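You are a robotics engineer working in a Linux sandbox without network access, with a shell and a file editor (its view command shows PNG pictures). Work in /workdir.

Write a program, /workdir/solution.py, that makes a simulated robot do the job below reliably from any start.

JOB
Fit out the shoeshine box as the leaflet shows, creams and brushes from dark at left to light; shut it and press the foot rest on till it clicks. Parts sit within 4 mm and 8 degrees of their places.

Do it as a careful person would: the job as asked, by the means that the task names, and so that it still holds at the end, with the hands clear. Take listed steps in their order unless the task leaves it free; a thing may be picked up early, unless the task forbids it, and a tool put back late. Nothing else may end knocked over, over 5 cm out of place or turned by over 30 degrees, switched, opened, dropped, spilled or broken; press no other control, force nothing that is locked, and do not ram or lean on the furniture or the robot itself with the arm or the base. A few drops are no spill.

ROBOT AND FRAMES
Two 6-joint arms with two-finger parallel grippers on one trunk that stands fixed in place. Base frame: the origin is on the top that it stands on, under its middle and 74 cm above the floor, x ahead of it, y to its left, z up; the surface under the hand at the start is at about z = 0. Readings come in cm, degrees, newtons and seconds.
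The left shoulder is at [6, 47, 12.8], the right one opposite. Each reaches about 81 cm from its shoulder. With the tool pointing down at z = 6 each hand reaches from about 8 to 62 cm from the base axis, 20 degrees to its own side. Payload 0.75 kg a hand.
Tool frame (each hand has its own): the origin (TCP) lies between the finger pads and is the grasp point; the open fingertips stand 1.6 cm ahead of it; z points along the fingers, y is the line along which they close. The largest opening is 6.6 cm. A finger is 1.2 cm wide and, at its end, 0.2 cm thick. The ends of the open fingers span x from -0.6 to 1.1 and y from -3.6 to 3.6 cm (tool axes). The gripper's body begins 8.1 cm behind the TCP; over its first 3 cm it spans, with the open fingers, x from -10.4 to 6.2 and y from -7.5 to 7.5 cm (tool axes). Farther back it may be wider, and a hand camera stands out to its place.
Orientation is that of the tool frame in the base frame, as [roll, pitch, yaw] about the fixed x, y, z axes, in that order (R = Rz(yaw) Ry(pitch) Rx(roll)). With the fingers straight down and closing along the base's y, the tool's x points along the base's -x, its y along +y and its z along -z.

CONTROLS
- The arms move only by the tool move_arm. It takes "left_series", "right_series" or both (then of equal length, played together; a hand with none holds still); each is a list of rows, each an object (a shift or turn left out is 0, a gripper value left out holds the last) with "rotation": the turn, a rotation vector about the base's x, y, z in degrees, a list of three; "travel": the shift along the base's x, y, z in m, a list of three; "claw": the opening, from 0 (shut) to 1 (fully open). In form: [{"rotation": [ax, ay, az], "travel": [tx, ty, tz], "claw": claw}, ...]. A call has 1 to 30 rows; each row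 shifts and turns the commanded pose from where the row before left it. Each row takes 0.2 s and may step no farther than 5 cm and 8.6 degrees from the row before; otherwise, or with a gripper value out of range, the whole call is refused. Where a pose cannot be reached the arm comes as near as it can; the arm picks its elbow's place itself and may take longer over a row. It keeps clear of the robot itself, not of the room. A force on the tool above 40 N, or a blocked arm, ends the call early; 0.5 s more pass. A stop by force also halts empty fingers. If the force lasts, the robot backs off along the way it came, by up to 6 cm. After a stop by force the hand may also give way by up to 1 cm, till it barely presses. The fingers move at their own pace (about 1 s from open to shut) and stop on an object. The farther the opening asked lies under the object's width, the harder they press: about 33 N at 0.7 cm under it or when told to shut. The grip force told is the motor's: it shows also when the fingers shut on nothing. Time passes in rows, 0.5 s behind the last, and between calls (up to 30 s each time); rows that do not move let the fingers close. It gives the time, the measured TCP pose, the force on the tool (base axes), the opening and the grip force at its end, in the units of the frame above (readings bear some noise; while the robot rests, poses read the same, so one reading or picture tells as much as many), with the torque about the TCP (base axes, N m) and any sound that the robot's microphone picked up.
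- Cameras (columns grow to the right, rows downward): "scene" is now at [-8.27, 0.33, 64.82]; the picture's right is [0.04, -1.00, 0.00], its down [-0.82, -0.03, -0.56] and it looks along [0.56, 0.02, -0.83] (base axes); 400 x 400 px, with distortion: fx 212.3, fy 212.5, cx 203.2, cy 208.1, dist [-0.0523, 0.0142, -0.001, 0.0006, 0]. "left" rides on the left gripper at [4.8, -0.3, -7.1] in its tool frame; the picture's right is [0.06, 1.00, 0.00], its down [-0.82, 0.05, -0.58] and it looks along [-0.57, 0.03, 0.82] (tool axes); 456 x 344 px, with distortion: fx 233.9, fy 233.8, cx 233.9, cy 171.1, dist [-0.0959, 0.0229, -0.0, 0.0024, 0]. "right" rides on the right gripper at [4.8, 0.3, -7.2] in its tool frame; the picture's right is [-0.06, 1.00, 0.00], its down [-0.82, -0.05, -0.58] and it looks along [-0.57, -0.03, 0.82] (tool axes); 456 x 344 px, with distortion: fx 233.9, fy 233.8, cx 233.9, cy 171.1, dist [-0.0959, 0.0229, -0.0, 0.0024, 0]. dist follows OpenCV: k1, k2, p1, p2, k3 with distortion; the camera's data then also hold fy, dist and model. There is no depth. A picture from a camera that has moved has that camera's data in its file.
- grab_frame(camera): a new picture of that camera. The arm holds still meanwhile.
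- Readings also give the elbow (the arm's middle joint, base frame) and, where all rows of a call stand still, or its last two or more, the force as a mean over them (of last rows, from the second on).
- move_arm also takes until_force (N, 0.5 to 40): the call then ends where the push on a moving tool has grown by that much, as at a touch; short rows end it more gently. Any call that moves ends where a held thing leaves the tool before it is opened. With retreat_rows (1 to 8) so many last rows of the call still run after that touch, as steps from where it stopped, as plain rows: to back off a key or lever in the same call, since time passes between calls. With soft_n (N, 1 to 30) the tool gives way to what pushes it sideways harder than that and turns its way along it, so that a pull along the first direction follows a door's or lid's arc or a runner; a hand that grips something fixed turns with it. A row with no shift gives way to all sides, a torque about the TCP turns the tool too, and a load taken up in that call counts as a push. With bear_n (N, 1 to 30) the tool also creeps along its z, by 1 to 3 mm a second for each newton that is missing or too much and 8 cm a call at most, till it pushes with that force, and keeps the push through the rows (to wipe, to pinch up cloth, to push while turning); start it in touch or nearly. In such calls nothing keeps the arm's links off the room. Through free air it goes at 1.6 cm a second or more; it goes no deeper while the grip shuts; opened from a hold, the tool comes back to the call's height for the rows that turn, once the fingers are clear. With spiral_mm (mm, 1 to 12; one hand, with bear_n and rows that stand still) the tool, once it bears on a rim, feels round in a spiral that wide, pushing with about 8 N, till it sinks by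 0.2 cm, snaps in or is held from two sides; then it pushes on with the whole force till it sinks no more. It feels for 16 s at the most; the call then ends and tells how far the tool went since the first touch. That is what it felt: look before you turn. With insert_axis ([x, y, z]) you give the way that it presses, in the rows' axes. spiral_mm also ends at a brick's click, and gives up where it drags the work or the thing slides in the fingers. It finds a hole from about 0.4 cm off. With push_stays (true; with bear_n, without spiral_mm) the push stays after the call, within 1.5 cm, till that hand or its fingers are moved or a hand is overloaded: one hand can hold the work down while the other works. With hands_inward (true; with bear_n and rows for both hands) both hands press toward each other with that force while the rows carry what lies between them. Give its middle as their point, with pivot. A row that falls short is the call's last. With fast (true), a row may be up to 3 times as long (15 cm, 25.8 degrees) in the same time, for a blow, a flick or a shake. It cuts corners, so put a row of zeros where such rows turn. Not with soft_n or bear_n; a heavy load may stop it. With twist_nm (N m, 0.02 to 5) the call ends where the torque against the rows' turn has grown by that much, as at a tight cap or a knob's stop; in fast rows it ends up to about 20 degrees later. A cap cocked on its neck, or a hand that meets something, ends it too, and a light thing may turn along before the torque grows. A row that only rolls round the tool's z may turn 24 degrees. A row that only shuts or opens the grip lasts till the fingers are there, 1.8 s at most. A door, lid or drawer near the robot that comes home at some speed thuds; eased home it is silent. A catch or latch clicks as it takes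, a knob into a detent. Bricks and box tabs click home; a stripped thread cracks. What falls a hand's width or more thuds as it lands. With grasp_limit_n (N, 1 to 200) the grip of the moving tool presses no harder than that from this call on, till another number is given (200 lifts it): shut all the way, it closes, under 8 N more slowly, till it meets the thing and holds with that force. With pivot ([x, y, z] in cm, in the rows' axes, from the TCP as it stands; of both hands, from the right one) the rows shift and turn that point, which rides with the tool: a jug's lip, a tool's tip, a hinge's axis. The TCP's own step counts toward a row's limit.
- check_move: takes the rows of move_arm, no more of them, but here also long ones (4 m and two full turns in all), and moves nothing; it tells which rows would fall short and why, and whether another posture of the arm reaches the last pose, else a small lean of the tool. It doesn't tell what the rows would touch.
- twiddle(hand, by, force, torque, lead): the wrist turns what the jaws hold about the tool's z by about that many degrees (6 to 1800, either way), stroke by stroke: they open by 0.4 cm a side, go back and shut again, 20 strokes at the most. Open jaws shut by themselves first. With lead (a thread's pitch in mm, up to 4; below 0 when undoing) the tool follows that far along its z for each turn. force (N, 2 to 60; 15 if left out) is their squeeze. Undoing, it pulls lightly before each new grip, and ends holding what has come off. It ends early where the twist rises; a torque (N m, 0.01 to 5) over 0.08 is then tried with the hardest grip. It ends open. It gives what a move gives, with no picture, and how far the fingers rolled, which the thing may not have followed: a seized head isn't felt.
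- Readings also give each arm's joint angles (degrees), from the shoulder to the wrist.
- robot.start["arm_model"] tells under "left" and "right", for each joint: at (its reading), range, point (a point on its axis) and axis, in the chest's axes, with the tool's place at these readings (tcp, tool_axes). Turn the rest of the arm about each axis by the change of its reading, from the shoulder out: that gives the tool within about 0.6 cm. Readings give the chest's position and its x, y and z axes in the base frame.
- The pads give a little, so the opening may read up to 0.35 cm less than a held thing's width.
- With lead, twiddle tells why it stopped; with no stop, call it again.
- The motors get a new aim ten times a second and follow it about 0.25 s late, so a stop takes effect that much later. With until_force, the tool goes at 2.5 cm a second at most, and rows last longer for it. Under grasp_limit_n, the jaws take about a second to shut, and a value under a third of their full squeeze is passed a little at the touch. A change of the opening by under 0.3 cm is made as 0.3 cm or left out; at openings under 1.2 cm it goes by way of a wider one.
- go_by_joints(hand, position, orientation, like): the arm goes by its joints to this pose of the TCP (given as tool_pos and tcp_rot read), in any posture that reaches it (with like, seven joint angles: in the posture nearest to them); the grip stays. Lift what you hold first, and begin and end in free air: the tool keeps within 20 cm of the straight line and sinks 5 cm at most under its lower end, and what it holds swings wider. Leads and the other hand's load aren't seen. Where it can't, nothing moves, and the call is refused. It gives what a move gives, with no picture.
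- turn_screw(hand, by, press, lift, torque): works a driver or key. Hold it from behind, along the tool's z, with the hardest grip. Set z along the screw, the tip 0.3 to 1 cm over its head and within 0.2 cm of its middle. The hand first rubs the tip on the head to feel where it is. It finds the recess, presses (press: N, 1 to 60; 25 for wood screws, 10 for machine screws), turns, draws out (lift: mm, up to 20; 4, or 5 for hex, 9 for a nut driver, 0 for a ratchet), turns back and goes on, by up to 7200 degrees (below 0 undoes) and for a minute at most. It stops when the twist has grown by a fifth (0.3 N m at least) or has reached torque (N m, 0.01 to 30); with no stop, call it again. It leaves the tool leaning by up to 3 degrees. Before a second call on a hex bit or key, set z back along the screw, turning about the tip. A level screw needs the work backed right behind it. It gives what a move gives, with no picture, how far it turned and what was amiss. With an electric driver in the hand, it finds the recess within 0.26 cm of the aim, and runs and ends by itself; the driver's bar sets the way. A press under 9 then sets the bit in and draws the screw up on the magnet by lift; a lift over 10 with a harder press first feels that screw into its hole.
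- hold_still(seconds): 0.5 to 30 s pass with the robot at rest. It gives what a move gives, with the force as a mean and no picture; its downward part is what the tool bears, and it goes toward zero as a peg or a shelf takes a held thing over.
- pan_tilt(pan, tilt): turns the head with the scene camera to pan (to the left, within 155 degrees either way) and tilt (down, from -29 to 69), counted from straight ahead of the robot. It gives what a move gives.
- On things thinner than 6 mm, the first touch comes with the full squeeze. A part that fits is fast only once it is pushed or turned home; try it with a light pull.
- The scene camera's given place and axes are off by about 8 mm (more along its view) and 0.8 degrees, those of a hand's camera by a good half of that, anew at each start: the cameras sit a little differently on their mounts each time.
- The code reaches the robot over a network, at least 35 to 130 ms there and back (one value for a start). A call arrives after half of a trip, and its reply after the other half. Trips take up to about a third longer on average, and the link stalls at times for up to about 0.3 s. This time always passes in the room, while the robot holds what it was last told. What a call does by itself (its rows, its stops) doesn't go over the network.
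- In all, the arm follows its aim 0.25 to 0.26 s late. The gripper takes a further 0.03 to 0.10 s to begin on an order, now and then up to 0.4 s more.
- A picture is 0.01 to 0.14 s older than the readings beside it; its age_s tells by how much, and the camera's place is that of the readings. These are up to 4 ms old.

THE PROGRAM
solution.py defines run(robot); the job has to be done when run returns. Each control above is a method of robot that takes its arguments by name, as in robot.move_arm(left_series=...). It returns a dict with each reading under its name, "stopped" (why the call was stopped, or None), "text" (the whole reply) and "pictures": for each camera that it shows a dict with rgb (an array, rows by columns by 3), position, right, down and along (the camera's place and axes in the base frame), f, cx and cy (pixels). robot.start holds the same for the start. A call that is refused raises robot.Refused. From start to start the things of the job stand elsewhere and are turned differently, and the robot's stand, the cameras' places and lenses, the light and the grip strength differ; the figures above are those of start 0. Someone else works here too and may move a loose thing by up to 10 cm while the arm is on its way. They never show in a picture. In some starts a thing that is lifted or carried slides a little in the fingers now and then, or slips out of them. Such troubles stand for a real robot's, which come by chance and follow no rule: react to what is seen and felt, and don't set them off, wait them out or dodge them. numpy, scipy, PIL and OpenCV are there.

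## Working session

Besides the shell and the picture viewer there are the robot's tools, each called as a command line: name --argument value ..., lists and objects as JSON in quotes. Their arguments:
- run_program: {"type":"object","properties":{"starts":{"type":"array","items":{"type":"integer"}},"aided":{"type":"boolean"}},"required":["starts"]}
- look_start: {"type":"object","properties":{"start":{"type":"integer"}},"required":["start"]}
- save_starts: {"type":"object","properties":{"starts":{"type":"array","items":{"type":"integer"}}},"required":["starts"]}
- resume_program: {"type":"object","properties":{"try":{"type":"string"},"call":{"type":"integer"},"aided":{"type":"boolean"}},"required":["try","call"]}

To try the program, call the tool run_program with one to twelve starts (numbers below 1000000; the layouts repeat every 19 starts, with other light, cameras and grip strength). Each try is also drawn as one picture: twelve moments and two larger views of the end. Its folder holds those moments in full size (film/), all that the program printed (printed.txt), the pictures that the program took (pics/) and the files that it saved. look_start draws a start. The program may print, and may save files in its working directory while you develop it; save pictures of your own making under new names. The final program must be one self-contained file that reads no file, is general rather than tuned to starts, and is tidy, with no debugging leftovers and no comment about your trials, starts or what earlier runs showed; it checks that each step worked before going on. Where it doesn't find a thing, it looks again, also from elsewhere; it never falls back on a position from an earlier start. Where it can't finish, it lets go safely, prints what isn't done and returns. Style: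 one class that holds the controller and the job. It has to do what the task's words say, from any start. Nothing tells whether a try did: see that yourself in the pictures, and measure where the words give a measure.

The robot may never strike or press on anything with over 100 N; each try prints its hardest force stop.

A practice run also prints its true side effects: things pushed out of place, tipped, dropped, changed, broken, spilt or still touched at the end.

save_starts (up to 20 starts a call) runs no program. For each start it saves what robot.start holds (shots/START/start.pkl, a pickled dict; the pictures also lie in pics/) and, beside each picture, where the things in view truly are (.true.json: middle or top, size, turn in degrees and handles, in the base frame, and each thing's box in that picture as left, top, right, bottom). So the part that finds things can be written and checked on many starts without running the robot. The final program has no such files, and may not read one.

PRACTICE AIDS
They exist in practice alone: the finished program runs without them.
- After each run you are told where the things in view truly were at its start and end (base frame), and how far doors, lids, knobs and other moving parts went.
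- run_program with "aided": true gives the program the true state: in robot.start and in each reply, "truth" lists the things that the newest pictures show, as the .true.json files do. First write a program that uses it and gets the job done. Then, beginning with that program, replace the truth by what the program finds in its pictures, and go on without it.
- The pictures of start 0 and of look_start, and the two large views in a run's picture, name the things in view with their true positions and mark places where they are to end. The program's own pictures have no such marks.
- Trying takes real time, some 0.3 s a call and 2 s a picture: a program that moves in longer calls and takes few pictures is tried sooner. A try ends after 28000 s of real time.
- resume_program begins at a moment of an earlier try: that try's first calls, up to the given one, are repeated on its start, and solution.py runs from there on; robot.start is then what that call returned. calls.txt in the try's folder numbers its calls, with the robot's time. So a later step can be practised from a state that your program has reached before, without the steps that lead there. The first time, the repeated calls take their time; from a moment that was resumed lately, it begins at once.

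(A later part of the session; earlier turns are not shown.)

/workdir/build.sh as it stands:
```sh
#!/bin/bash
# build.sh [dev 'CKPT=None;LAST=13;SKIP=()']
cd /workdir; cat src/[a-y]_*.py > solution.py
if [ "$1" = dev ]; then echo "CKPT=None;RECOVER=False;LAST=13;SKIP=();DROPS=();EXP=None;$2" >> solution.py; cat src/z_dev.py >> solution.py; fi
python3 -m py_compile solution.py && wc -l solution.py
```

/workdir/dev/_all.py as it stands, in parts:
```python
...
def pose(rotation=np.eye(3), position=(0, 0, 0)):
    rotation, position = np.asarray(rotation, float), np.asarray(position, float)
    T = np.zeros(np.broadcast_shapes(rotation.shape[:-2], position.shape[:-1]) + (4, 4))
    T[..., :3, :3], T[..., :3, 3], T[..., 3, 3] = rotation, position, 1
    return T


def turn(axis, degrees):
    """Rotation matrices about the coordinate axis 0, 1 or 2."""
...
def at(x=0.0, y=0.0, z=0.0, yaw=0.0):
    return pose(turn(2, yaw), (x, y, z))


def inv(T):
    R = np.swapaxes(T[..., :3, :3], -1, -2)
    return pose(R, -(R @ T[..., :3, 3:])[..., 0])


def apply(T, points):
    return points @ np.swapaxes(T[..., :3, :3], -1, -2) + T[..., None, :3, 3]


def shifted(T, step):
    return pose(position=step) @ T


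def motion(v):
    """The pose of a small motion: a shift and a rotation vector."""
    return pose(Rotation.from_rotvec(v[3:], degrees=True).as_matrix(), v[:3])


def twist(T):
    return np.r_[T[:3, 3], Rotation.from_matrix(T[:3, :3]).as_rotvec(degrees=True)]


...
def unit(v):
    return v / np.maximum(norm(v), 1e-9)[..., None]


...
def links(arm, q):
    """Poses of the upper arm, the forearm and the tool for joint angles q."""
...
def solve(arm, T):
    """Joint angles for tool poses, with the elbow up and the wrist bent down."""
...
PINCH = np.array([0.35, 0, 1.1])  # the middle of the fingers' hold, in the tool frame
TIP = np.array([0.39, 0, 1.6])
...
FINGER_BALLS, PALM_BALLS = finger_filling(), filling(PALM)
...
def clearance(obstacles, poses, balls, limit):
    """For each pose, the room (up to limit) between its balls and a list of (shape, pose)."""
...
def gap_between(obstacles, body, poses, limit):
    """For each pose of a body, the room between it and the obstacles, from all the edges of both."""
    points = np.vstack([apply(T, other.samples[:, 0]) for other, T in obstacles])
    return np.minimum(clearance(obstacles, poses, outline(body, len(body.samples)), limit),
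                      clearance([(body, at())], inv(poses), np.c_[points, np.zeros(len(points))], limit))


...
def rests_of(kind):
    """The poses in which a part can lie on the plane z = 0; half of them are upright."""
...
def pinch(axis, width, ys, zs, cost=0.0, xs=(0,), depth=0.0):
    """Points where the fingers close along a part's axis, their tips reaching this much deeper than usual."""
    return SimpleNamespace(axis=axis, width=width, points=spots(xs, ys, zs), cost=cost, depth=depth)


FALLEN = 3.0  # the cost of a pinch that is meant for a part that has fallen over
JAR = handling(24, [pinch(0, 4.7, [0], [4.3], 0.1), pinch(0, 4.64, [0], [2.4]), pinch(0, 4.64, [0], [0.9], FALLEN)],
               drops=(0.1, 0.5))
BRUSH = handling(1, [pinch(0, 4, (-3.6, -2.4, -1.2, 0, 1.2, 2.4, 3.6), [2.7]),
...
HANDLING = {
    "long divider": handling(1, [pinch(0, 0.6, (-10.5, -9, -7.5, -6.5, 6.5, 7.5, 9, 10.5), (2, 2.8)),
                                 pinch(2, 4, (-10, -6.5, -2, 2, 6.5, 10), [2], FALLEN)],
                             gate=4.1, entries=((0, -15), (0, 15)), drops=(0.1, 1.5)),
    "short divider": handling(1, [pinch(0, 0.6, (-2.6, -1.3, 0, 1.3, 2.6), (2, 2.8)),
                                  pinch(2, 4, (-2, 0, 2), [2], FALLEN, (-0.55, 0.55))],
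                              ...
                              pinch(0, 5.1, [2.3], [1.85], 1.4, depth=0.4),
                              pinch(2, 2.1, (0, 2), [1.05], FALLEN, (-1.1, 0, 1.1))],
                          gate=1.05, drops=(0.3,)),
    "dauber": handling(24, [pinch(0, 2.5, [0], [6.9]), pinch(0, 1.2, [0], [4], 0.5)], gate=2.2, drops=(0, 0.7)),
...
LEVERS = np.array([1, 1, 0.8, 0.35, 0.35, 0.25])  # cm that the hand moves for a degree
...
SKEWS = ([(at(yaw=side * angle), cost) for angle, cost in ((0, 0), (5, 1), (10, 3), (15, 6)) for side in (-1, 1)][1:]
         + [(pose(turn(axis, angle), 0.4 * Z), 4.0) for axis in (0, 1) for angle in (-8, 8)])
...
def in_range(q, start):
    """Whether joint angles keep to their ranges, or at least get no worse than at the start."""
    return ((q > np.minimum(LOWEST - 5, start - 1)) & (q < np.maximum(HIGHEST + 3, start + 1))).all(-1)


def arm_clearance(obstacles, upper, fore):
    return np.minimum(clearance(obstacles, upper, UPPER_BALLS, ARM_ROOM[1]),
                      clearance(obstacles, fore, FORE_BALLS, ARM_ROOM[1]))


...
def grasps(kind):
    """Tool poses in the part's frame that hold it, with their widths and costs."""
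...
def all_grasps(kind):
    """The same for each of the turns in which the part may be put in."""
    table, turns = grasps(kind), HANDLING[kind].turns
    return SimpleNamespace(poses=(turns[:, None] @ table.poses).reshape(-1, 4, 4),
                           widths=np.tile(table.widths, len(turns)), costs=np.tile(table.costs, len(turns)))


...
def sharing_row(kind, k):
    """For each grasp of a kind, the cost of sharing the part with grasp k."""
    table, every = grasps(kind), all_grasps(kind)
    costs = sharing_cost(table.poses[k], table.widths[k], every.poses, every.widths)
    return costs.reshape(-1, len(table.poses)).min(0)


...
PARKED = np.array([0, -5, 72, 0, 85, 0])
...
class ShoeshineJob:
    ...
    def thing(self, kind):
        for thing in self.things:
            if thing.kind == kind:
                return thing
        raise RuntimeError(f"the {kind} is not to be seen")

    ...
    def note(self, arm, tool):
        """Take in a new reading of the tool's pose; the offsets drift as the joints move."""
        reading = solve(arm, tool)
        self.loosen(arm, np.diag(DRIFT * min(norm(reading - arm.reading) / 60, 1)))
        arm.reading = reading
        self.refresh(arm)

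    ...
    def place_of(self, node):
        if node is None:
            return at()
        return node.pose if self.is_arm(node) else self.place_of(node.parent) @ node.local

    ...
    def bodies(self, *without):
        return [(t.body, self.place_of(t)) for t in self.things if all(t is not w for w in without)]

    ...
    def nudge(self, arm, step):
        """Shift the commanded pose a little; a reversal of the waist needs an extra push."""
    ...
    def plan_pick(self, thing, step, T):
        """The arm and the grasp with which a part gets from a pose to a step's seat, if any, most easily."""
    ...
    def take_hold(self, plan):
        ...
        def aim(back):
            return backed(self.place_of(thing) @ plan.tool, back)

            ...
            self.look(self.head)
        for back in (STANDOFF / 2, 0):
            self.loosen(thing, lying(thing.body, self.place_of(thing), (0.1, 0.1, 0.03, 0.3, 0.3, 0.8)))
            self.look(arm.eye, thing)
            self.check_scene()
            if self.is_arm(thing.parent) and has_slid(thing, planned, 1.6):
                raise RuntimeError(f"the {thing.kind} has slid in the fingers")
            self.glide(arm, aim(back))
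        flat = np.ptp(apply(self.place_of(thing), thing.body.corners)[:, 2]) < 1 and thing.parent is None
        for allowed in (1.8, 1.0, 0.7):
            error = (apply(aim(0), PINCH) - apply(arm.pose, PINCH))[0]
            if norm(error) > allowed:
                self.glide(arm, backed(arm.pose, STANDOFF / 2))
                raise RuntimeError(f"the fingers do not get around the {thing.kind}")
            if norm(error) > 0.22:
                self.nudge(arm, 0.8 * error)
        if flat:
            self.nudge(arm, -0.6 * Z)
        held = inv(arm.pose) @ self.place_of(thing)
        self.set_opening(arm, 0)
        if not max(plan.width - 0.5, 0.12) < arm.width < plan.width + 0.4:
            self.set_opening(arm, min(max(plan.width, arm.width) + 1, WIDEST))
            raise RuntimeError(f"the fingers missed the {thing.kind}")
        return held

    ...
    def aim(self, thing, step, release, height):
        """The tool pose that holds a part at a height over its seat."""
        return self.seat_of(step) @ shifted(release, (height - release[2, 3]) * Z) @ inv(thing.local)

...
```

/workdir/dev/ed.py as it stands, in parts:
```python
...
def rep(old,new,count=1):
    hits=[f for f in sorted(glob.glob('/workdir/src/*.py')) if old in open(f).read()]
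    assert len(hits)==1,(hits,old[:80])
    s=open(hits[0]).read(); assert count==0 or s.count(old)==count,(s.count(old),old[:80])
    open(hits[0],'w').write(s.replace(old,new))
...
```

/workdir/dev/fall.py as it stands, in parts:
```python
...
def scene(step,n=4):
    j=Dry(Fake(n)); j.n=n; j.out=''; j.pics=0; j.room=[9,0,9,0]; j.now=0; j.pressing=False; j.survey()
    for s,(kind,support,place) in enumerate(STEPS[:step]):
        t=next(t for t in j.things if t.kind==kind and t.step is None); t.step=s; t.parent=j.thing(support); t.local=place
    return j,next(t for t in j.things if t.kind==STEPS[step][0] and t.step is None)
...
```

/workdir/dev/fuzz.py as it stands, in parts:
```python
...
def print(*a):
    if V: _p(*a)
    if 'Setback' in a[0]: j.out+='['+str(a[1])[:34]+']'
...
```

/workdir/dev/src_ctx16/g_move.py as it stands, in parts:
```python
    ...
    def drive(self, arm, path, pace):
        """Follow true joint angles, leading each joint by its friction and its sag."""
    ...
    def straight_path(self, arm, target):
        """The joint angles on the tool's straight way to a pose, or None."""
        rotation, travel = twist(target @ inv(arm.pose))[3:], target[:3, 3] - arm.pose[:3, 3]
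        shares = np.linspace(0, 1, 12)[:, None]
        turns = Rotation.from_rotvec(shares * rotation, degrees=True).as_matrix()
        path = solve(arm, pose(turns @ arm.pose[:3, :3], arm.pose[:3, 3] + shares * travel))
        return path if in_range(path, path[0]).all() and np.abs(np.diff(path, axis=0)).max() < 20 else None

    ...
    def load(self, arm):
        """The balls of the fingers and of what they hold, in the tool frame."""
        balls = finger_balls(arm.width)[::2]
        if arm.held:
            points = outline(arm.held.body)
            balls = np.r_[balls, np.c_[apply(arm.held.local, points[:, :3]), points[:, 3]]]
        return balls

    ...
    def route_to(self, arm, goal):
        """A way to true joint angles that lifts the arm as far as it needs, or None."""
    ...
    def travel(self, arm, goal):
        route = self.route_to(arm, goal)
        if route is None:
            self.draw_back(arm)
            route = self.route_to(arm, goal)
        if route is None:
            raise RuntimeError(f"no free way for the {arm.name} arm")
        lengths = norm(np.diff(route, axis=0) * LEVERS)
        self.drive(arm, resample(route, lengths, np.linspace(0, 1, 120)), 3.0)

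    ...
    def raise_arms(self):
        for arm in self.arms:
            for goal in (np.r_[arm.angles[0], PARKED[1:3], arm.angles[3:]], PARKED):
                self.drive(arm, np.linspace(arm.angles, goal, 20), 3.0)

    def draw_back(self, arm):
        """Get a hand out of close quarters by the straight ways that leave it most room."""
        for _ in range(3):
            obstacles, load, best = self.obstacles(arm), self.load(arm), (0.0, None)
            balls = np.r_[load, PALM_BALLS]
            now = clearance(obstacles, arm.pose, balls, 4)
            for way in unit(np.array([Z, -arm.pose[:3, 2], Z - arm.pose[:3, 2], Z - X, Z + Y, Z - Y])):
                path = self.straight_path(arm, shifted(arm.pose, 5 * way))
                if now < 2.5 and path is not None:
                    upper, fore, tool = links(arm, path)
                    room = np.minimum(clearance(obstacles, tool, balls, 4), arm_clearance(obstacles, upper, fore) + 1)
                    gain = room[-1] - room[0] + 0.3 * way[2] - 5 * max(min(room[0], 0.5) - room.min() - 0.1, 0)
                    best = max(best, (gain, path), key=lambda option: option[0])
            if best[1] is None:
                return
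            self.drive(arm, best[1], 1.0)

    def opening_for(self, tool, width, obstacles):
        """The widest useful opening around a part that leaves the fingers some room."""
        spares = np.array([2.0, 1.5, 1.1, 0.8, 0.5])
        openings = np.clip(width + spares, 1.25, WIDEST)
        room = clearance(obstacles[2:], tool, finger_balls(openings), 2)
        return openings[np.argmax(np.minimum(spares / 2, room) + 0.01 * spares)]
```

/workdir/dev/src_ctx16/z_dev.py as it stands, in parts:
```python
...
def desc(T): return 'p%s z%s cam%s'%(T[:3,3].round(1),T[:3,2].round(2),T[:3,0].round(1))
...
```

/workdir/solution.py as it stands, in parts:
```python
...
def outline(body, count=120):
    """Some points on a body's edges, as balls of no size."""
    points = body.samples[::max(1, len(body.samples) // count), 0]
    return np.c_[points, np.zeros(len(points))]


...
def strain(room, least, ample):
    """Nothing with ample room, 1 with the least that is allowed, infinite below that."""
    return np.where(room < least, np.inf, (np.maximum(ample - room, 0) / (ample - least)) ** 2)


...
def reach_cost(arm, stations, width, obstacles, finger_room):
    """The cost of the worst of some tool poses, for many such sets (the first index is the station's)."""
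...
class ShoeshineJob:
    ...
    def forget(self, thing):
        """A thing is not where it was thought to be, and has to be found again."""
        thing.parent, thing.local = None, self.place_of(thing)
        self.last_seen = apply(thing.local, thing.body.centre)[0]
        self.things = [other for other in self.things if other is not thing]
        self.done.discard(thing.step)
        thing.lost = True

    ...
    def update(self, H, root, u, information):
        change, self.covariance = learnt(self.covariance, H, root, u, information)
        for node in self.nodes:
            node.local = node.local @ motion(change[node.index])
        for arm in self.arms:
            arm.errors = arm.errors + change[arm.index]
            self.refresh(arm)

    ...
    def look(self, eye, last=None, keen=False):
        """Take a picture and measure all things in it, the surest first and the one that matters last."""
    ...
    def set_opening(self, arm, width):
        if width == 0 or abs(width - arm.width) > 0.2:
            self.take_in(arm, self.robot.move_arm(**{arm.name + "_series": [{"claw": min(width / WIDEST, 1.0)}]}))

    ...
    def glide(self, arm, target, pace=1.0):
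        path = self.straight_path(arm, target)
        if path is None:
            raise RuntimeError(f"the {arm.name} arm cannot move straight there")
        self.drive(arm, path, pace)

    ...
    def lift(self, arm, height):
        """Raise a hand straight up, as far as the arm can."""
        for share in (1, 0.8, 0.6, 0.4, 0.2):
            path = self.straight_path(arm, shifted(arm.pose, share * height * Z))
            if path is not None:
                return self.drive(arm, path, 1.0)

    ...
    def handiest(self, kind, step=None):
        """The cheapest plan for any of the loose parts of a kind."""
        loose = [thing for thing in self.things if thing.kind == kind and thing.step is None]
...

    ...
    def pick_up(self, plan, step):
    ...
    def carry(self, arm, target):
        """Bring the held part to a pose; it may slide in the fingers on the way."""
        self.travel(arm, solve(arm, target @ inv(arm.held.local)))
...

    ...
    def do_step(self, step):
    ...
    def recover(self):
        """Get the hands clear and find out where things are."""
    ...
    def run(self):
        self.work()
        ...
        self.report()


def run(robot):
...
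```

```bash
cd /workdir && export OMP_NUM_THREADS=1 OPENBLAS_NUM_THREADS=1; (python3 dev/fuzz.py a 0 0-59 > fz/a0.txt 2>&1 &) ; (python3 dev/fuzz.py f 10,13,11,7,8,4,6,1,0,9 0-19 > fz/f.txt 2>&1 &); sleep 570; for f in fz/a0.txt fz/f.txt; do echo $f $(grep -c ^OK $f) $(grep -c ^FAIL $f); grep -E '^FAIL|\[[a-z]' $f | cut -c1-170; done
```

```text
fz/a0.txt 15 4
FAIL a 0 7 foot rest c[63.5 19.3  2.2] z[0. 0. 1.] gap 2.5  0:RL(5.2) 1:LRLR(8.0) 2:L(0.2) 3:LR(5.6 d1.5) 4:LRLR(8.5) 5:L(0.8) 6:L(0.8) 7:LR(4.6) 8:L(1.4 d0.7) 9:RR(0.0) 
FAIL a 0 13 foot rest c[61.9 19.2  2.2] z[0. 0. 1.] gap 1.1  0:RL(5.4) 1:LRLR(8.0) 2:L(0.8 d1.5) 3:LR(5.6 d1.5) 4:LRLR(8.5) 5:L(2.2 d0.5) 6:L(0.9) 7:LR(4.7 d0.7) 8:L(1.9 
FAIL a 0 15 foot rest c[61.9 25.   2.2] z[0. 0. 1.] gap 1.0  0:RL(5.2) 1:LRLR(8.0) 2:L(0.0) 3:L(1.0 d1.5) 4:LRLR!w2(8.5) 5:L(0.3) 6:L(0.8) 7:LR(4.6 d0.7) 8:L(1.4 d0.7) 9:
FAIL a 0 18 foot rest c[63.3 18.9  2.2] z[0. 0. 1.] gap 2.3  0:RL(5.2) 1:LRLR(8.0) 2:L(0.1) 3:LR(5.6 d1.5) 4:LRLR(8.5) 5:L(0.7) 6:L(0.8) 7:LR(4.6 d0.7) 8:L(1.4 d0.7) 9:RR
fz/f.txt 116 11
OK   f 13 12 shoe horn c[59.9 -1.1  6.2] z[0. 0. 1.] gap 2.7  13:RL[no free way for the left arm] 13:LR(3.3) | arm 3.0@13 palm 0.8@13 4s
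  reply = self.robot.move_arm(**{arm.name + "_series": rows[first:first + 30]})
FAIL f 7 5 black brush c[59.8  3.   2.6] z[0. 0. 1.] gap 0.1  7:[no way to get the black brush to i] 7:[no way to get the black brush to i] 7:[no way to get the black bru
FAIL f 7 8 black brush c[59.8  4.2  2.6] z[0. 0. 1.] gap 0.2  7:[no way to get the black brush to i] 7:[no way to get the black brush to i] 7:[no way to get the black bru
FAIL f 7 15 black brush c[61.5  4.1  2.6] z[0. 0. 1.] gap 1.0  7:[no way to get the black brush to i] 7:[no way to get the black brush to i] 7:[no way to get the black br
FAIL f 7 17 black brush c[61.5 -3.3  2.6] z[0. 0. 1.] gap 1.0  7:[no way to get the black brush to i] 7:[no way to get the black brush to i] 7:[no way to get the black br
FAIL f 8 10 cream brush c[60.1 -3.9  2.6] z[0. 0. 1.] gap 0.3  8:[no way to get the cream brush to i] 8:[no way to get the cream brush to i] 8:[no way to get the cream br
FAIL f 8 12 cream brush c[35.7  1.7  2.8] z[-1.   0.2  0.2] gap 0.0  8:[no way to get the cream brush to i] 8:[no way to get the cream brush to i] 8:[no way to get the cr
FAIL f 8 19 cream brush c[57.7 -3.6  2.6] z[0. 0. 1.] gap 0.1  8:[no way to get the cream brush to i] 8:[no way to get the cream brush to i] 8:[no way to get the cream br
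FAIL f 4 2 black cream c[60.3  2.6  3.2] z[1.  0.1 0. ] gap 2.1  4:[no way to get the black cream to i] 4:[no way to get the black cream to i] 4:[no way to get the black 
FAIL f 4 16 black cream c[58.5  8.2  3.2] z[-0.3  1.   0. ] gap 0.1  4:[no way to get the black cream to i] 4:[no way to get the black cream to i] 4:[no way to get the bl
FAIL f 4 17 black cream c[61.  -4.1  3.2] z[0.1 1.  0. ] gap 3.0  4:[no way to get the black cream to i] 4:[no way to get the black cream to i] 4:[no way to get the black
FAIL f 4 18 black cream c[57.8  7.7  3.5] z[0. 0. 1.] gap 0.1  4:[no way to get the black cream to i] 4:[no way to get the black cream to i] 4:[no way to get the black cr
```

```bash
cd /workdir && cp -r src dev/src_ctx17 && cat > dev/n2.py <<'E'
__name__='x'
exec(open('/workdir/dev/fall.py').read())
j,t=scene(10,3)
r=np.random.default_rng(0); M=2000
d=r.uniform(2,10,M); a=r.uniform(0,2*np.pi,M)
P=shifted(t.local@pose(turn(2,r.uniform(-25,25,M))),np.c_[d*np.cos(a),d*np.sin(a),0*d])
c=apply(inv(j.place_of(j.thing('board')))@P,t.body.centre[None])[:,0]
P=P[(np.abs(c[:,0])<15)&(np.abs(c[:,1])<41.5)][:500]; g=gap_between(j.bodies(t)[2:],t.body,P,3); P,g=P[g>.4][:120],g[g>.4][:120]
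def test(tag,idx):
    grasps.cache_clear(); all_grasps.cache_clear(); sharing_row.cache_clear()
    ps=[j.plan_pick(t,None,P[k]) for k in idx]; bad=np.array([k for k,p in zip(idx,ps) if np.isinf(p.cost)])
    print(tag,len(bad),'of',len(idx),flush=True); return bad,ps
bad,_=test('now',range(len(P)))
H=HANDLING['foot rest']; base=list(H.pinches); S0=list(SKEWS)
H.pinches=base+[pinch(1,.5,[-2],[2.4],FALLEN,(-1,0,1),depth=-.4)]
b2,ps=test('bar',bad)
for k,p in zip(bad,ps): print(twist(P[k])[[0,1,5]].round(1),'gap %.1f'%g[k],'%.1f'%p.cost,desc(P[k]@p.tool))
H.pinches=base; SKEWS[:]=S0+[(at(yaw=s*a),c) for a,c in((22,9),(30,12)) for s in(-1,1)]
test('skew',bad)
H.pinches=base+[pinch(0,4,(-3.2,-1,0,1),[1.1],1)]; SKEWS[:]=S0
test('more ys',bad)
E
OMP_NUM_THREADS=1 python3 dev/n2.py
```

```text
now 44 of 120
bar 44 of 44
[62.7 19.7 -8.9] gap 2.7 inf p[62.1 16.1  1.6] z[0.16 0.99 0.  ]
[ 63.2  18.  -16.7] gap 3.0 inf p[62.1 14.5  1.6] z[0.29 0.96 0.  ]
[61.1 13.4 22.2] gap 0.5 inf p[62.5  9.9  1.6] z[-0.38  0.93  0.  ]
[63.2 15.9 -3.6] gap 1.2 inf p[63.  12.2  1.6] z[0.06 1.   0.  ]
[61.  20.  -6.5] gap 0.9 inf p[60.5 16.3  1.6] z[0.11 0.99 0.  ]
[ 64.7  25.4 -21.4] gap 3.0 inf p[63.4 22.   1.6] z[0.37 0.93 0.  ]
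[ 63.2  16.1 -19.6] gap 1.2 inf p[61.9 12.6  1.6] z[0.34 0.94 0.  ]
[ 61.5  20.4 -16.1] gap 1.5 inf p[60.5 16.9  1.6] z[0.28 0.96 0.  ]
[65.1 14.2 -1.7] gap 0.5 inf p[64.9 10.5  1.6] z[0.03 1.   0.  ]
[61.4 15.5 -0.4] gap 0.8 inf p[61.3 11.8  1.6] z[0.01 1.   0.  ]
[61.5 21.3  5.1] gap 1.4 inf p[61.9 17.6  1.6] z[-0.09  1.    0.  ]
[ 61.9  18.4 -25. ] gap 2.4 inf p[60.3 15.   1.6] z[0.42 0.91 0.  ]
[62.2 21.3 -8.8] gap 2.1 inf p[61.6 17.7  1.6] z[0.15 0.99 0.  ]
[61.  25.1  4.5] gap 0.5 inf p[61.3 21.4  1.6] z[-0.08  1.    0.  ]
[ 60.9  18.7 -24.2] gap 1.3 inf p[59.4 15.3  1.6] z[0.41 0.91 0.  ]
[61.8 17.4 13.9] gap 1.0 inf p[62.7 13.8  1.6] z[-0.24  0.97  0.  ]
[ 59.9  14.7 -19. ] gap 1.1 inf p[58.7 11.2  1.6] z[0.33 0.95 0.  ]
[ 59.6  14.9 -21. ] gap 0.7 inf p[58.3 11.4  1.6] z[0.36 0.93 0.  ]
[60.7 22.2 -9.5] gap 0.6 inf p[60.1 18.6  1.6] z[0.17 0.99 0.  ]
[ 60.7  13.8 -22.6] gap 1.0 inf p[59.3 10.3  1.6] z[0.38 0.92 0.  ]
[ 61.7  21.1 -20.2] gap 1.4 inf p[60.4 17.6  1.6] z[0.34 0.94 0.  ]
[61.9 18.2 -9.5] gap 1.9 inf p[61.2 14.6  1.6] z[0.16 0.99 0.  ]
[ 61.3  21.6 -24.5] gap 0.7 inf p[59.7 18.3  1.6] z[0.41 0.91 0.  ]
[ 59.1  15.2 -11.6] gap 0.6 inf p[58.4 11.5  1.6] z[0.2  0.98 0.  ]
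[63.5 20.5 22. ] gap 2.5 inf p[64.9 17.1  1.6] z[-0.37  0.93  0.  ]
[63.5 19.5 24.2] gap 2.3 inf p[65.  16.2  1.6] z[-0.41  0.91  0.  ]
[63.1 17.3  3.4] gap 2.5 inf p[63.3 13.6  1.6] z[-0.06  1.    0.  ]
[ 59.9  15.1 -18.5] gap 1.2 inf p[58.8 11.6  1.6] z[0.32 0.95 0.  ]
[63.6 19.3 12.6] gap 2.8 inf p[64.4 15.7  1.6] z[-0.22  0.98  0.  ]
[62.8 21.2 22.6] gap 2.0 inf p[64.2 17.8  1.6] z[-0.38  0.92  0.  ]
[64.3 15.1  5.7] gap 0.5 inf p[64.7 11.5  1.6] z[-0.1   0.99  0.  ]
[ 62.1  16.6 -19.3] gap 2.0 inf p[60.9 13.2  1.6] z[0.33 0.94 0.  ]
[ 62.3  20.7 -20.5] gap 2.1 inf p[61.  17.2  1.6] z[0.35 0.94 0.  ]
[61.2 14.2 24.5] gap 0.5 inf p[62.7 10.8  1.6] z[-0.41  0.91  0.  ]
[61.  19.5  4.9] gap 0.5 inf p[61.3 15.9  1.6] z[-0.09  1.    0.  ]
[ 65.1  28.7 -19.1] gap 3.0 inf p[63.9 25.2  1.6] z[0.33 0.94 0.  ]
[63.1 18.5 -4.3] gap 2.9 inf p[62.8 14.8  1.6] z[0.07 1.   0.  ]
[ 61.5  16.7 -10.8] gap 1.9 inf p[60.8 13.1  1.6] z[0.19 0.98 0.  ]
[62.4 18.  -6. ] gap 2.4 inf p[62.1 14.3  1.6] z[0.1  0.99 0.  ]
[61.5 19.5 -4.8] gap 1.4 inf p[61.2 15.8  1.6] z[0.08 1.   0.  ]
[61.3 24.  15.8] gap 0.4 inf p[62.3 20.4  1.6] z[-0.27  0.96  0.  ]
[ 61.8  13.7 -20.5] gap 0.5 inf p[60.5 10.2  1.6] z[0.35 0.94 0.  ]
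[61.2 21.3 -9. ] gap 1.1 inf p[60.6 17.7  1.6] z[0.16 0.99 0.  ]
[61.2 14.7  1.3] gap 0.5 inf p[61.3 11.   1.6] z[-0.02  1.    0.  ]
skew 39 of 44
more ys 39 of 44
```

```bash
cd /workdir && python3 - <<'E'
s=open('dev/n2.py').read().split("H=HANDLING")[0]
s+='''
H=HANDLING['foot rest']; base=list(H.pinches); S0=list(SKEWS)
for dep in (-.5,-.65):
    H.pinches=base+[pinch(1,.5,[-2],[2.4],FALLEN,(-1,0,1),depth=dep)]
    b2,ps=test('bar %.2f'%dep,bad); print(len(grasps('foot rest').poses))
for k,p in list(zip(bad,ps))[:12]: print(twist(P[k])[[0,1,5]].round(1),'gap %.1f'%g[k],'%.1f'%p.cost,desc(P[k]@p.tool))
H.pinches=base
D=[x for x in j.things if x.kind=='dauber']; T0=list(j.things)
for rem in ([0],[1],[0,1]):
    j.things=[x for x in T0 if all(x is not D[i] for i in rem)]; test('without %s'%rem,bad)
print([R[:3,2].round(2) for R in rests_of('dauber')])
'''
open('dev/n3.py','w').write(s)
E
OMP_NUM_THREADS=1 python3 dev/n3.py;  for f in fz/a0.txt fz/f.txt; do echo $f $(grep -c ^OK $f) $(grep -c ^FAIL $f); done; grep -E '^FAIL|\[[a-z]' fz/f.txt | tail -n +13 | cut -c1-150;  grep -E '^FAIL|\[[a-z]' fz/a0.txt | grep -v '^FAIL a 0 [0-9]* foot' | cut -c1-250
```

```text
now 44 of 120
bar -0.50 40 of 44
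525
bar -0.65 4 of 44
549
[62.7 19.7 -8.9] gap 2.7 3.6 p[62.1 17.8  5.1] z[ 0.34 -0.05 -0.94]
[ 63.2  18.  -16.7] gap 3.0 3.5 p[61.4 16.5  5.1] z[ 0.33 -0.1  -0.94]
[61.1 13.4 22.2] gap 0.5 inf p[62.5  9.9  1.6] z[-0.38  0.93  0.  ]
[63.2 15.9 -3.6] gap 1.2 4.3 p[61.2 14.   4.8] z[ 0.34 -0.02 -0.94]
[61.  20.  -6.5] gap 0.9 6.4 p[61.5 17.9  5.1] z[ 0.34 -0.07 -0.94]
[ 64.7  25.4 -21.4] gap 3.0 4.2 p[62.8 24.   5.1] z[ 0.32 -0.12 -0.94]
[ 63.2  16.1 -19.6] gap 1.2 3.3 p[61.3 14.6  5.1] z[ 0.32 -0.11 -0.94]
[ 61.5  20.4 -16.1] gap 1.5 3.7 p[61.7 18.3  5.1] z[ 0.33 -0.09 -0.94]
[65.1 14.2 -1.7] gap 0.5 inf p[64.9 10.5  1.6] z[0.03 1.   0.  ]
[61.4 15.5 -0.4] gap 0.8 3.6 p[60.1 13.5  5.1] z[ 0.34 -0.   -0.94]
[61.5 21.3  5.1] gap 1.4 3.7 p[62.5 19.3  5.1] z[ 0.34  0.03 -0.94]
[ 61.9  18.4 -25. ] gap 2.4 3.6 p[61.7 16.2  5.1] z[ 0.31 -0.14 -0.94]
without [0] 10 of 44
without [1] 18 of 44
without [0, 1] 2 of 44
[array([-0.99, -0.13,  0.1 ]), array([-0.99,  0.13,  0.1 ]), array([-0.92, -0.38,  0.1 ]), array([-0.92,  0.38,  0.1 ]), array([-0.79, -0.61,  0.1 ]), array([-0.79,  0.61,  0.1 ]), array([-0.61, -0.79,  0.1 ]), array([-0.61,  0.79,  0.1 ]), array([-0.38, -0.92,  0.1 ]), array([-0.38,  0.92,  0.1 ]), array([-0.13, -0.99,  0.1 ]), array([-0.13,  0.99,  0.1 ]), array([0., 0., 1.]), array([ 0.,  0., -1.]), array([ 0.13, -0.99,  0.1 ]), array([0.13, 0.99, 0.1 ]), array([ 0.38, -0.92,  0.1 ]), array([0.38, 0.92, 0.1 ]), array([ 0.61, -0.79,  0.1 ]), array([0.61, 0.79, 0.1 ]), array([ 0.79, -0.61,  0.1 ]), array([0.79, 0.61, 0.1 ]), array([ 0.92, -0.38,  0.1 ]), array([0.92, 0.38, 0.1 ]), array([ 0.99, -0.13,  0.1 ]), array([0.99, 0.13, 0.1 ]), array([0., 0., 1.]), array([0., 0., 1.]), array([0., 0., 1.]), array([0., 0., 1.]), array([0., 0., 1.]), array([0., 0., 1.]), array([0.,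 0., 1.]), array([0., 0., 1.]), array([0., 0., 1.]), array([0., 0., 1.]), array([0., 0., 1.]), array([0., 0., 1.]), array([0., 0., 1.]), array([0., 0., 1.]), array([0., 0., 1.]), array([0., 0., 1.]), array([0., 0., 1.]), array([0., 0., 1.]), array([0., 0., 1.]), array([0., 0., 1.]), array([0., 0., 1.]), array([0., 0., 1.]), array([0., 0., 1.]), array([0., 0., 1.]), array([0., 0., 1.]), array([0., 0., 1.])]
fz/a0.txt 22 4
fz/f.txt 137 18
FAIL f 4 18 black cream c[57.8  7.7  3.5] z[0. 0. 1.] gap 0.1  4:[no way to get the black cream to i] 4:[no way to get the black cream to i] 4:[no way
FAIL f 6 8 white cream c[58.5  4.1  3.5] z[0. 0. 1.] gap 0.8  6:[no way to get the white cream to i] 6:[no way to get the white cream to i] 6:[no way 
FAIL f 6 17 white cream c[59.6 -8.2  3.2] z[0.1 1.  0. ] gap 0.5  6:[no way to get the white cream to i] 6:[no way to get the white cream to i] 6:[no 
FAIL f 1 5 short divider c[61.8 -2.7  2.9] z[0. 0. 1.] gap 3.0  1:LRLR(8.0) 2:L(0.2) 3:[no way to get the short divider to] 3:[no way to get the short
FAIL f 1 6 short divider c[60.  -1.8  2.9] z[0. 0. 1.] gap 2.5  1:LRLR(8.0) 2:L(0.0) 3:[no way to get the short divider to] 3:[no way to get the short
FAIL f 1 7 short divider c[36.5 -3.   1.2] z[-1.  0.  0.] gap 0.1  1:LRLR(8.0) 2:L(0.2) 3:[no way to get the short divider to] 3:[no way to get the sh
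FAIL f 1 8 short divider c[61.   0.4  1.2] z[ 0.3 -1.   0. ] gap 1.6  1:LRLR(8.0) 2:L(0.7 d1.5) 3:[no way to get the short divider to] 3:[no way to ge
FAIL f 1 11 short divider c[58.3 -3.9  2.9] z[ 0.  0. -1.] gap 1.1  1:LRLR(8.0) 2:L(0.2) 3:[no way to get the short divider to] 3:[no way to get the s
```

```bash
cd /workdir && cat dev/ed.py dev/exp_horn.py; python3 - <<'E'
exec(open('dev/ed.py').read())
rep('''        route = self.route_to(arm, goal)
        if route is None:
            self.draw_back(arm)
            route = self.route_to(arm, goal)
        if route is None:
''','''        route = self.route_to(arm, goal)
        for bent in (False, True, True):
            if route is None:
                self.draw_back(arm, bent)
                route = self.route_to(arm, goal)
        if route is None:
''')
s=open('src/g_move.py').read()
a=s.index('    def draw_back(self, arm):'); b=s.index('    def opening_for')
s=s[:a]+'''    def ways_out(self, arm, bent):
        """Short paths from where the arm is: straight ones of the tool, or ones that bend the joints at random."""
        if bent:
            steps = 5 * unit(self.random.normal(size=(400, 1, 6))) / LEVERS
            paths = arm.angles + np.linspace(0, 1, 12)[:, None] * steps
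            return paths[in_range(paths, arm.angles).all(1)]
        ways = unit(np.array([Z, -arm.pose[:3, 2], Z - arm.pose[:3, 2], Z - X, Z + Y, Z - Y]))
        paths = [self.straight_path(arm, shifted(arm.pose, 5 * way)) for way in ways]
        return np.array([path for path in paths if path is not None])

    def draw_back(self, arm, bent=False):
        """Get a hand out of close quarters by the ways that leave it most room."""
        for _ in range(3):
            obstacles, balls = self.obstacles(arm), np.r_[self.load(arm), PALM_BALLS]
            if clearance(obstacles, arm.pose, balls, 4) >= 2.5 or not len(paths := self.ways_out(arm, bent)):
                return
            upper, fore, tool = links(arm, paths)
            room = np.minimum(clearance(obstacles, tool, balls, 4), arm_clearance(obstacles, upper, fore) + 1)
            squeeze = np.maximum(np.minimum(room[:, 0], 0.5) - room.min(1) - 0.1, 0)
            gains = room[:, -1] - room[:, 0] + 0.06 * (tool[:, -1, 2, 3] - arm.pose[2, 3]) - 5 * squeeze
            if gains.max() <= 0:
                return
            self.drive(arm, paths[gains.argmax()], 1.0)

'''+s[b:]
open('src/g_move.py','w').write(s)
E
cat > dev/n1.py <<'E'
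__name__='x'
exec(open('/workdir/dev/fall.py').read())
j,t=scene(10,142%19)
arm=j.arms[0]
c=json.load(open('/workdir/runs/054_start142/pics/589_left.json'))
C=pose(np.array([c['right'],c['down'],c['along']]).T,c['position'])
T0=C@inv(arm.mount)
j.raise_arms()
r=np.random.default_rng(0); n=0
for k in range(300):
    T=shifted(T0,np.array([.2,0,-1.0])+r.normal(size=3)*.7)@motion(np.r_[0,0,0,r.normal(size=3)*3])
    q=solve(arm,T)
    if q[2]<24: continue
    j.robot.T['left']=T; j.note(arm,T); arm.command=arm.reading; arm.width=j.robot.w['left']=arm.grip_width=3.9; arm.lead=np.zeros(6)
    P=at(0,0,0,r.uniform(0,12)); P=shifted(P,apply(T,PINCH)[0]-apply(P,np.array([0,-2.2,1.1]))[0])
    t.parent=arm; arm.held=t; t.local=inv(T)@P
    obs=j.obstacles(arm); load=j.load(arm); goal=PARKED+np.clip(arm.angles,-60,60)*(0,0,0,.5,0,1)
    if j.route_to(arm,goal) is not None or clearance(obs,T,load,4)<0: continue
    print(desc(T),arm.angles.round(),'palm %.2f load %.2f'%(clearance(obs,T,PALM_BALLS,4),clearance(obs,T,load,4)),end=' ')
    for bent in (False,True,True):
        t0=time.time(); j.draw_back(arm,bent); ok=j.route_to(arm,goal) is not None; print('|',(arm.pose-T)[:3,3].round(1),'%.1f'%clearance(obs,arm.pose,np.r_[load,PALM_BALLS],4),ok,'%.1fs'%(time.time()-t0),end=' ')
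        if ok: break
    print(flush=True); n+=1
    if n>14: break
print(k)
E
OMP_NUM_THREADS=1 python3 dev/n1.py
```

```text
import glob
def rep(old,new,count=1):
    hits=[f for f in sorted(glob.glob('/workdir/src/*.py')) if old in open(f).read()]
    assert len(hits)==1,(hits,old[:80])
    s=open(hits[0]).read(); assert count==0 or s.count(old)==count,(s.count(old),old[:80])
    open(hits[0],'w').write(s.replace(old,new))
def between(a,b,new):
    hits=[f for f in sorted(glob.glob('/workdir/src/*.py')) if a in open(f).read()]
    assert len(hits)==1,(hits,a[:80])
    s=open(hits[0]).read(); assert s.count(a)==1,a; i=s.index(a); j=s.index(b,i+1) if b else len(s)
    open(hits[0],'w').write(s[:i]+new+s[j:])
s.recover(); s.done.update(range(13)); s.inspections=[]; s.now=13
t=s.pick_up(s.handiest('shoe horn',13),13); arm=t.parent; r=s.robot.rng; M=4000
flat=[R for R in rests_of('shoe horn') if abs(R[2,1])>.9]
parts=shifted(pose(turn(2,r.uniform(0,360,M)))@at()@r.choice(flat,M),np.c_[r.uniform(43,47,M),r.uniform(19,22,M),np.full(M,4.5)])
parts=displaced(t.body,parts[:,None],np.c_[np.zeros((M,3)),r.normal(size=(M,2))*30,np.zeros(M)][:,None]) if 0 else pose(Rotation.from_rotvec(np.c_[r.normal(size=(M,2))*25,np.zeros(M)],degrees=True).as_matrix()@parts[:,:3,:3],parts[:,:3,3])
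parts=shifted(parts,np.c_[r.uniform(42,45,M),r.uniform(19.5,21.5,M),np.full(M,6.)]-apply(parts,t.body.centre[None])[:,0])
c=reach_cost(arm,[parts@inv(t.local)],3,s.bodies(t),(.5,1.5))+strain(clearance(s.bodies(t),parts,outline(t.body,40),3),.8,1.5)+2*np.abs(parts[:,2,2])
s.park(arm.other); s.carry(arm,parts[c.argmin()]); arm.held=None; s.forget(t); s.set_opening(arm,5); s.lift(arm,6)
H=HANDLING['shoe horn']; k=int(r.integers(3,6)); H.pinches[1].cost+=6
for i in range(2,6): H.pinches[i].cost+=3*(i!=k)
P('PREFER',H.pinches[k].points)
for f in (grasps,all_grasps,sharing_row): f.cache_clear()
s.run()
p[59.6 15.7  5.8] z[ 0.23 -0.21 -0.95] [-29.  48.  49.  -4.  66.  60.] palm 2.39 load 0.32 | [-2.3 -1.5 13.1] 4.0 True 0.1s 
p[60.4 16.3  5.9] z[ 0.15 -0.16 -0.98] [-28.  56.  32.  -4.  80.  64.] palm 2.97 load 0.59 | [-0. -0. -0.] 0.6 False 0.2s | [ 2.3 -2.9  4.6] 3.7 True 1.9s 
p[59.9 15.8  5.4] z[ 0.19 -0.21 -0.96] [-28.  51.  44.  -6.  69.  63.] palm 2.04 load 0.17 | [-0. -0. -0.] 0.2 False 0.2s | [ 4.9 -0.2  4.7] 3.2 True 2.0s 
p[60.4 16.   6.5] z[ 0.18 -0.26 -0.95] [-27.  51.  42.  -9.  71.  64.] palm 2.99 load 0.47 | [-0. -0. -0.] 0.5 False 0.1s | [ 3.7 -1.8  5.2] 4.0 True 1.8s 
p[60.7 15.4  6.2] z[ 0.2  -0.28 -0.94] [-27.  51.  43. -10.  68.  66.] palm 2.49 load 0.51 | [-0. -0. -0.] 0.5 False 0.1s | [ 3.7 -0.8  5.9] 4.0 True 1.8s 
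p[59.9 15.5  5.5] z[ 0.14 -0.27 -0.95] [-27.  52.  41. -11.  72.  68.] palm 1.96 load 0.16 | [-0. -0. -0.] 0.2 False 0.2s | [ 3.1 -0.8  6.2] 3.4 True 2.1s 
p[59.9 15.5  6.2] z[ 0.12 -0.19 -0.98] [-28.  58.  28.  -6.  83.  59.] palm 3.17 load 0.46 | [ 0. -0. -0.] 0.5 False 0.3s | [4.6 0.4 5.4] 3.9 True 1.9s 
p[60.5 15.6  5.5] z[ 0.1  -0.26 -0.96] [-26.  58.  29. -11.  80.  69.] palm 2.38 load 0.19 | [-0. -0. -0.] 0.2 False 0.2s | [ 3.8 -0.5  5.5] 3.3 True 2.1s 
p[60.3 15.   5.6] z[ 0.17 -0.31 -0.93] [-27.  51.  44. -13.  68.  66.] palm 1.73 load 0.77 | [-0. -0. -0.] 0.8 False 0.3s | [ 2.2 -2.8  7. ] 3.8 True 2.2s 
p[60.3 14.8  6.1] z[ 0.13 -0.27 -0.95] [-27.  56.  34. -11.  77.  63.] palm 2.52 load 0.72 | [-0. -0. -0.] 0.7 False 0.2s | [ 4.8 -0.3  5. ] 4.0 True 2.2s 
p[60.1 14.5  5.5] z[ 0.18 -0.24 -0.96] [-29.  53.  39.  -7.  72.  67.] palm 2.06 load 0.65 | [-0. -0. -0.] 0.7 False 0.2s | [ 4.2 -0.3  6.4] 4.0 True 2.5s 
p[59.6 17.   5.7] z[ 0.24 -0.24 -0.94] [-27.  45.  56.  -7.  61.  66.] palm 2.13 load 0.10 | [-0. -0. -0.] 0.1 False 0.2s | [ 4.3 -1.5  5.1] 2.9 True 2.5s 
p[60.  16.9  5.5] z[ 0.14 -0.12 -0.98] [-28.  56.  33.  -2.  81.  61.] palm 2.75 load 0.22 | [-0. -0. -0.] 0.2 False 0.2s | [ 2.9 -1.9  5.3] 3.1 True 2.3s 
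p[60.5 15.5  5.7] z[ 0.12 -0.23 -0.97] [-27.  59.  28.  -9.  81.  61.] palm 2.57 load 0.48 | [-0. -0. -0.] 0.5 False 0.3s | [ 3.1 -2.5  5.1] 4.0 True 2.2s 
p[60.1 15.8  5.8] z[ 0.12 -0.22 -0.97] [-27.  56.  34.  -8.  78.  66.] palm 2.65 load 0.55 | [-0. -0. -0.] 0.6 False 0.2s | [ 3.8 -2.2  4.6] 3.8 True 2.5s 
131
```

```bash
cd /workdir && pkill -f fuzz.py; for f in fz/a0.txt fz/f.txt; do echo $f $(grep -c ^OK $f) $(grep -c ^FAIL $f); done; grep -E '^FAIL|\[[a-z]' fz/f.txt | tail -n +21 | cut -c1-150;  grep -E '^FAIL|\[[a-z]' fz/a0.txt | grep -v '^FAIL a 0 [0-9]* foot' | cut -c1-250
python3 - <<'E'
exec(open('dev/ed.py').read())
rep('''                              pinch(2, 2.1, (0, 2), [1.05], FALLEN, (-1.1, 0, 1.1))],
                          gate=1.05, drops=(0.3,)),''','''                              pinch(2, 2.1, (0, 2), [1.05], FALLEN, (-1.1, 0, 1.1)),
                              pinch(1, 0.5, [-2], [3.05], LAST_RESORT, (-1, 0, 1))],
                          gate=1.05, drops=(0.3,), awkward=LAST_RESORT),''')
rep('''FALLEN = 3.0  # the cost of a pinch that is meant for a part that has fallen over
''','''FALLEN = 3.0  # the cost of a pinch that is meant for a part that has fallen over
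LAST_RESORT = 15.0  # that of a pinch that only serves to move a part out of a corner
''')
rep('''        flat = np.ptp(apply(self.place_of(thing), thing.body.corners)[:, 2]) < 1 and thing.parent is None
''','''        bite = apply(self.place_of(thing), thing.body.corners)[:, 2].max() - apply(aim(0), TIP)[0, 2]
''')
rep('''        if flat:
            self.nudge(arm, -0.6 * Z)''','''        if bite < 0.4 and thing.parent is None:  # a flat thing is taken with the fingertips resting beside it
            self.nudge(arm, -0.6 * Z)''')
E
export OMP_NUM_THREADS=1 OPENBLAS_NUM_THREADS=1; (timeout 500 python3 dev/fuzz.py m 10 40-79 > fz/m10b.txt 2>&1 &) ; timeout 500 python3 dev/fuzz.py m 10 0-39 > fz/m10.txt 2>&1; sleep 20; cat fz/m10.txt fz/m10b.txt | grep -vE ':L\(' | cut -c1-170;  cat fz/m10.txt fz/m10b.txt | cut -c1-4 | sort | uniq -c
```

```text
fz/a0.txt 25 5
fz/f.txt 159 23
FAIL f 1 15 short divider c[58.5 -2.   2.9] z[0. 0. 1.] gap 2.5  1:LRLR(8.0) 2:L(0.0) 3:[no way to get the short divider to] 3:[no way to get the shor
FAIL f 1 17 short divider c[61.7  3.9  2.9] z[0. 0. 1.] gap 1.5  1:LRLR(8.0) 2:L(0.0) 3:[no way to get the short divider to] 3:[no way to get the shor
FAIL f 0 2 long divider c[ 56.1 -15.4  12.8] z[-0.2  1.   0. ] gap 0.1  0:RL[no free way for the right arm][no free way for the right arm][no free way
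FAIL f 9 0 lid c[ 35.7 -22.6   3.5] z[-0.3 -0.3 -0.9] gap 0.0  9:[no way to get the lid to its place] 9:[no way to get the lid to its place] 9:[no way
FAIL f 9 1 lid c[ 57.4 -25.8   3.6] z[-0.  0. -1.] gap 3.0  9:[no way to get the lid to its place] 9:[no way to get the lid to its place] 9:[no way to
OK   m 10 2 foot rest c[61.3 24.   2.2] z[0. 0. 1.] gap 0.5  10:LL(15.6) | arm 3.0@10 palm 0.8@10 8s
OK   m 10 3 foot rest c[60.2 16.4  2.2] z[0. 0. 1.] gap 0.8  10:LL(15.5) | arm 3.0@10 palm 1.4@10 7s
OK   m 10 7 foot rest c[64.  15.9  2.2] z[0. 0. 1.] gap 1.2  10:LL(15.5) | arm 3.0@10 palm 0.9@10 7s
OK   m 10 11 foot rest c[61.1 19.8  2.2] z[0. 0. 1.] gap 0.7  10:LL(16.1) | arm 3.0@10 palm 1.4@10 7s
OK   m 10 12 foot rest c[60.7 22.1  2.2] z[0. 0. 1.] gap 0.6  10:LL(16.9) | arm 3.0@10 palm 1.8@10 7s
OK   m 10 16 foot rest c[61.5 14.7  2.2] z[0. 0. 1.] gap 0.5  10:LR(13.2) | arm 3.0@10 palm 0.8@10 2s
OK   m 10 17 foot rest c[65.  13.6  2.2] z[0. 0. 1.] gap 0.5  10:LL(18.9) | arm 3.0@10 palm 0.5@10 7s
OK   m 10 18 foot rest c[63.7 19.9  2.2] z[0. 0. 1.] gap 3.0  10:LL(15.7) | arm 3.0@10 palm 0.7@10 7s
OK   m 10 21 foot rest c[60.8 20.8  2.2] z[0. 0. 1.] gap 0.7  10:LL(18.5) | arm 3.0@10 palm 0.8@10 7s
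OK   m 10 26 foot rest c[61.9 20.5  2.2] z[0. 0. 1.] gap 1.8  10:LL(15.6) | arm 3.0@10 palm 0.7@10 7s
OK   m 10 27 foot rest c[62.9 15.7  2.2] z[0. 0. 1.] gap 0.9  10:LL(5.4) | arm 3.0@10 palm 0.8@10 7s
OK   m 10 30 foot rest c[61.9 20.9  2.2] z[0. 0. 1.] gap 1.7  10:LL(15.6) | arm 3.0@10 palm 0.7@10 7s
FAIL m 10 32 foot rest c[63.1 13.4  2.2] z[0. 0. 1.] gap 0.5  10:[no way to get the foot rest to its] 10:[no way to get the foot rest to its] 10:[no way to get the foot r
OK   m 10 34 foot rest c[63.5 18.5  2.2] z[0. 0. 1.] gap 3.0  10:LL(15.6) | arm 3.0@10 palm 0.8@10 6s
OK   m 10 36 foot rest c[64.7 19.   2.2] z[0. 0. 1.] gap 3.0  10:LR(7.1) | arm 3.0@10 palm 0.7@10 1s
OK   m 10 37 foot rest c[59.5 14.3  2.2] z[0. 0. 1.] gap 0.5  10:LR(13.1) | arm 3.0@10 palm 0.8@10 2s
OK   m 10 41 foot rest c[61.8 21.2  2.2] z[0. 0. 1.] gap 1.7  10:LL(15.7) | arm 3.0@10 palm 0.6@10 8s
OK   m 10 42 foot rest c[62.7 19.5  2.2] z[0. 0. 1.] gap 2.1  10:LL(15.7) | arm 3.0@10 palm 0.6@10 7s
OK   m 10 44 foot rest c[61.  17.2  2.2] z[0. 0. 1.] gap 1.3  10:LL(15.2) | arm 3.0@10 palm 1.4@10 7s
OK   m 10 46 foot rest c[64.1 17.8  2.2] z[0. 0. 1.] gap 2.9  10:LL(8.5) | arm 3.0@10 palm 0.7@10 7s
OK   m 10 48 foot rest c[61.6 16.3  2.2] z[0. 0. 1.] gap 1.2  10:LL(17.0) | arm 3.0@10 palm 0.3@10 7s
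OK   m 10 49 foot rest c[61.2 21.6  2.2] z[0. 0. 1.] gap 1.2  10:LL(15.9) | arm 3.0@10 palm 0.7@10 7s
OK   m 10 50 foot rest c[61.4 24.3  2.2] z[0. 0. 1.] gap 0.8  10:LL(15.5) | arm 3.0@10 palm 1.7@10 7s
OK   m 10 52 foot rest c[63.8 15.4  2.2] z[0. 0. 1.] gap 0.8  10:LRL(5.3) | arm 3.0@10 palm 0.9@10 2s
OK   m 10 54 foot rest c[62.4 20.4  2.2] z[0. 0. 1.] gap 2.4  10:LL(15.6) | arm 3.0@10 palm 0.7@10 7s
OK   m 10 56 foot rest c[61.2 24.6  2.2] z[0. 0. 1.] gap 0.5  10:LL(15.7) | arm 3.0@10 palm 0.6@10 7s
OK   m 10 57 foot rest c[64.6 13.4  2.2] z[0. 0. 1.] gap 0.5  10:LL(17.1) | arm 3.0@10 palm 0.3@10 7s
OK   m 10 60 foot rest c[63.9 14.1  2.2] z[0. 0. 1.] gap 0.5  10:LL(15.6) | arm 3.0@10 palm 0.8@10 7s
OK   m 10 61 foot rest c[61.4 24.2  2.2] z[0. 0. 1.] gap 0.5  10:LL(15.6) | arm 3.0@10 palm 0.7@10 7s
OK   m 10 65 foot rest c[63.4 17.5  2.2] z[0. 0. 1.] gap 2.5  10:LL(15.7) | arm 1.9@10 palm 1.2@10 7s
OK   m 10 66 foot rest c[64.6 19.9  2.2] z[0. 0. 1.] gap 3.0  10:LR(6.5) | arm 3.0@10 palm 0.8@10 1s
OK   m 10 75 foot rest c[65.3 13.6  2.2] z[0. 0. 1.] gap 0.5  10:LL(15.5) | arm 3.0@10 palm 1.0@10 6s
OK   m 10 77 foot rest c[62.5 20.3  2.2] z[0. 0. 1.] gap 2.0  10:LL(16.5) | arm 3.0@10 palm 0.5@10 6s
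      1 FAIL
     79 OK  
```

```bash
cd /workdir && cat > dev/exp_bar.py <<'E'
s.recover(); s.done.update(range(9)); s.inspections=[]; s.now=9
s.do_step(9); s.now=10
H=HANDLING['foot rest']; r=s.robot.rng
def clear():
    for f in (grasps,all_grasps,sharing_row): f.cache_clear()
for p in H.pinches[:-1]: p.cost+=40
clear(); s.recover()
t=s.pick_up(s.handiest('foot rest'),10); arm=t.parent; M=600
P('BAR HELD',twist(s.place_of(t)),t.quality)
parts=pose(turn(2,r.uniform(-15,15,M)),np.c_[r.uniform(61.5,63.5,M),r.uniform(17.5,21,M),np.full(M,1.1)]); tools=parts@inv(t.local)
c=reach_cost(arm,[tools,shifted(tools,6*Z)],2,s.bodies(t),(.3,1.))+strain(clearance(s.bodies(t)[2:],parts,outline(t.body,40),3),1,1.5)+r.uniform(0,1,M)
k=c.argmin(); P('PUT',c[k],twist(parts[k]))
s.carry(arm,shifted(parts[k],6*Z)); s.look(arm.eye,t); s.glide(arm,tools[k]); arm.held=None; s.forget(t); s.set_opening(arm,2); s.lift(arm,6)
for p in H.pinches[:-1]: p.cost-=40
clear()
s.run()
E
./build.sh dev 'LAST=10;EXP="/workdir/dev/exp_bar.py"'
```

```text
2527 solution.py
```

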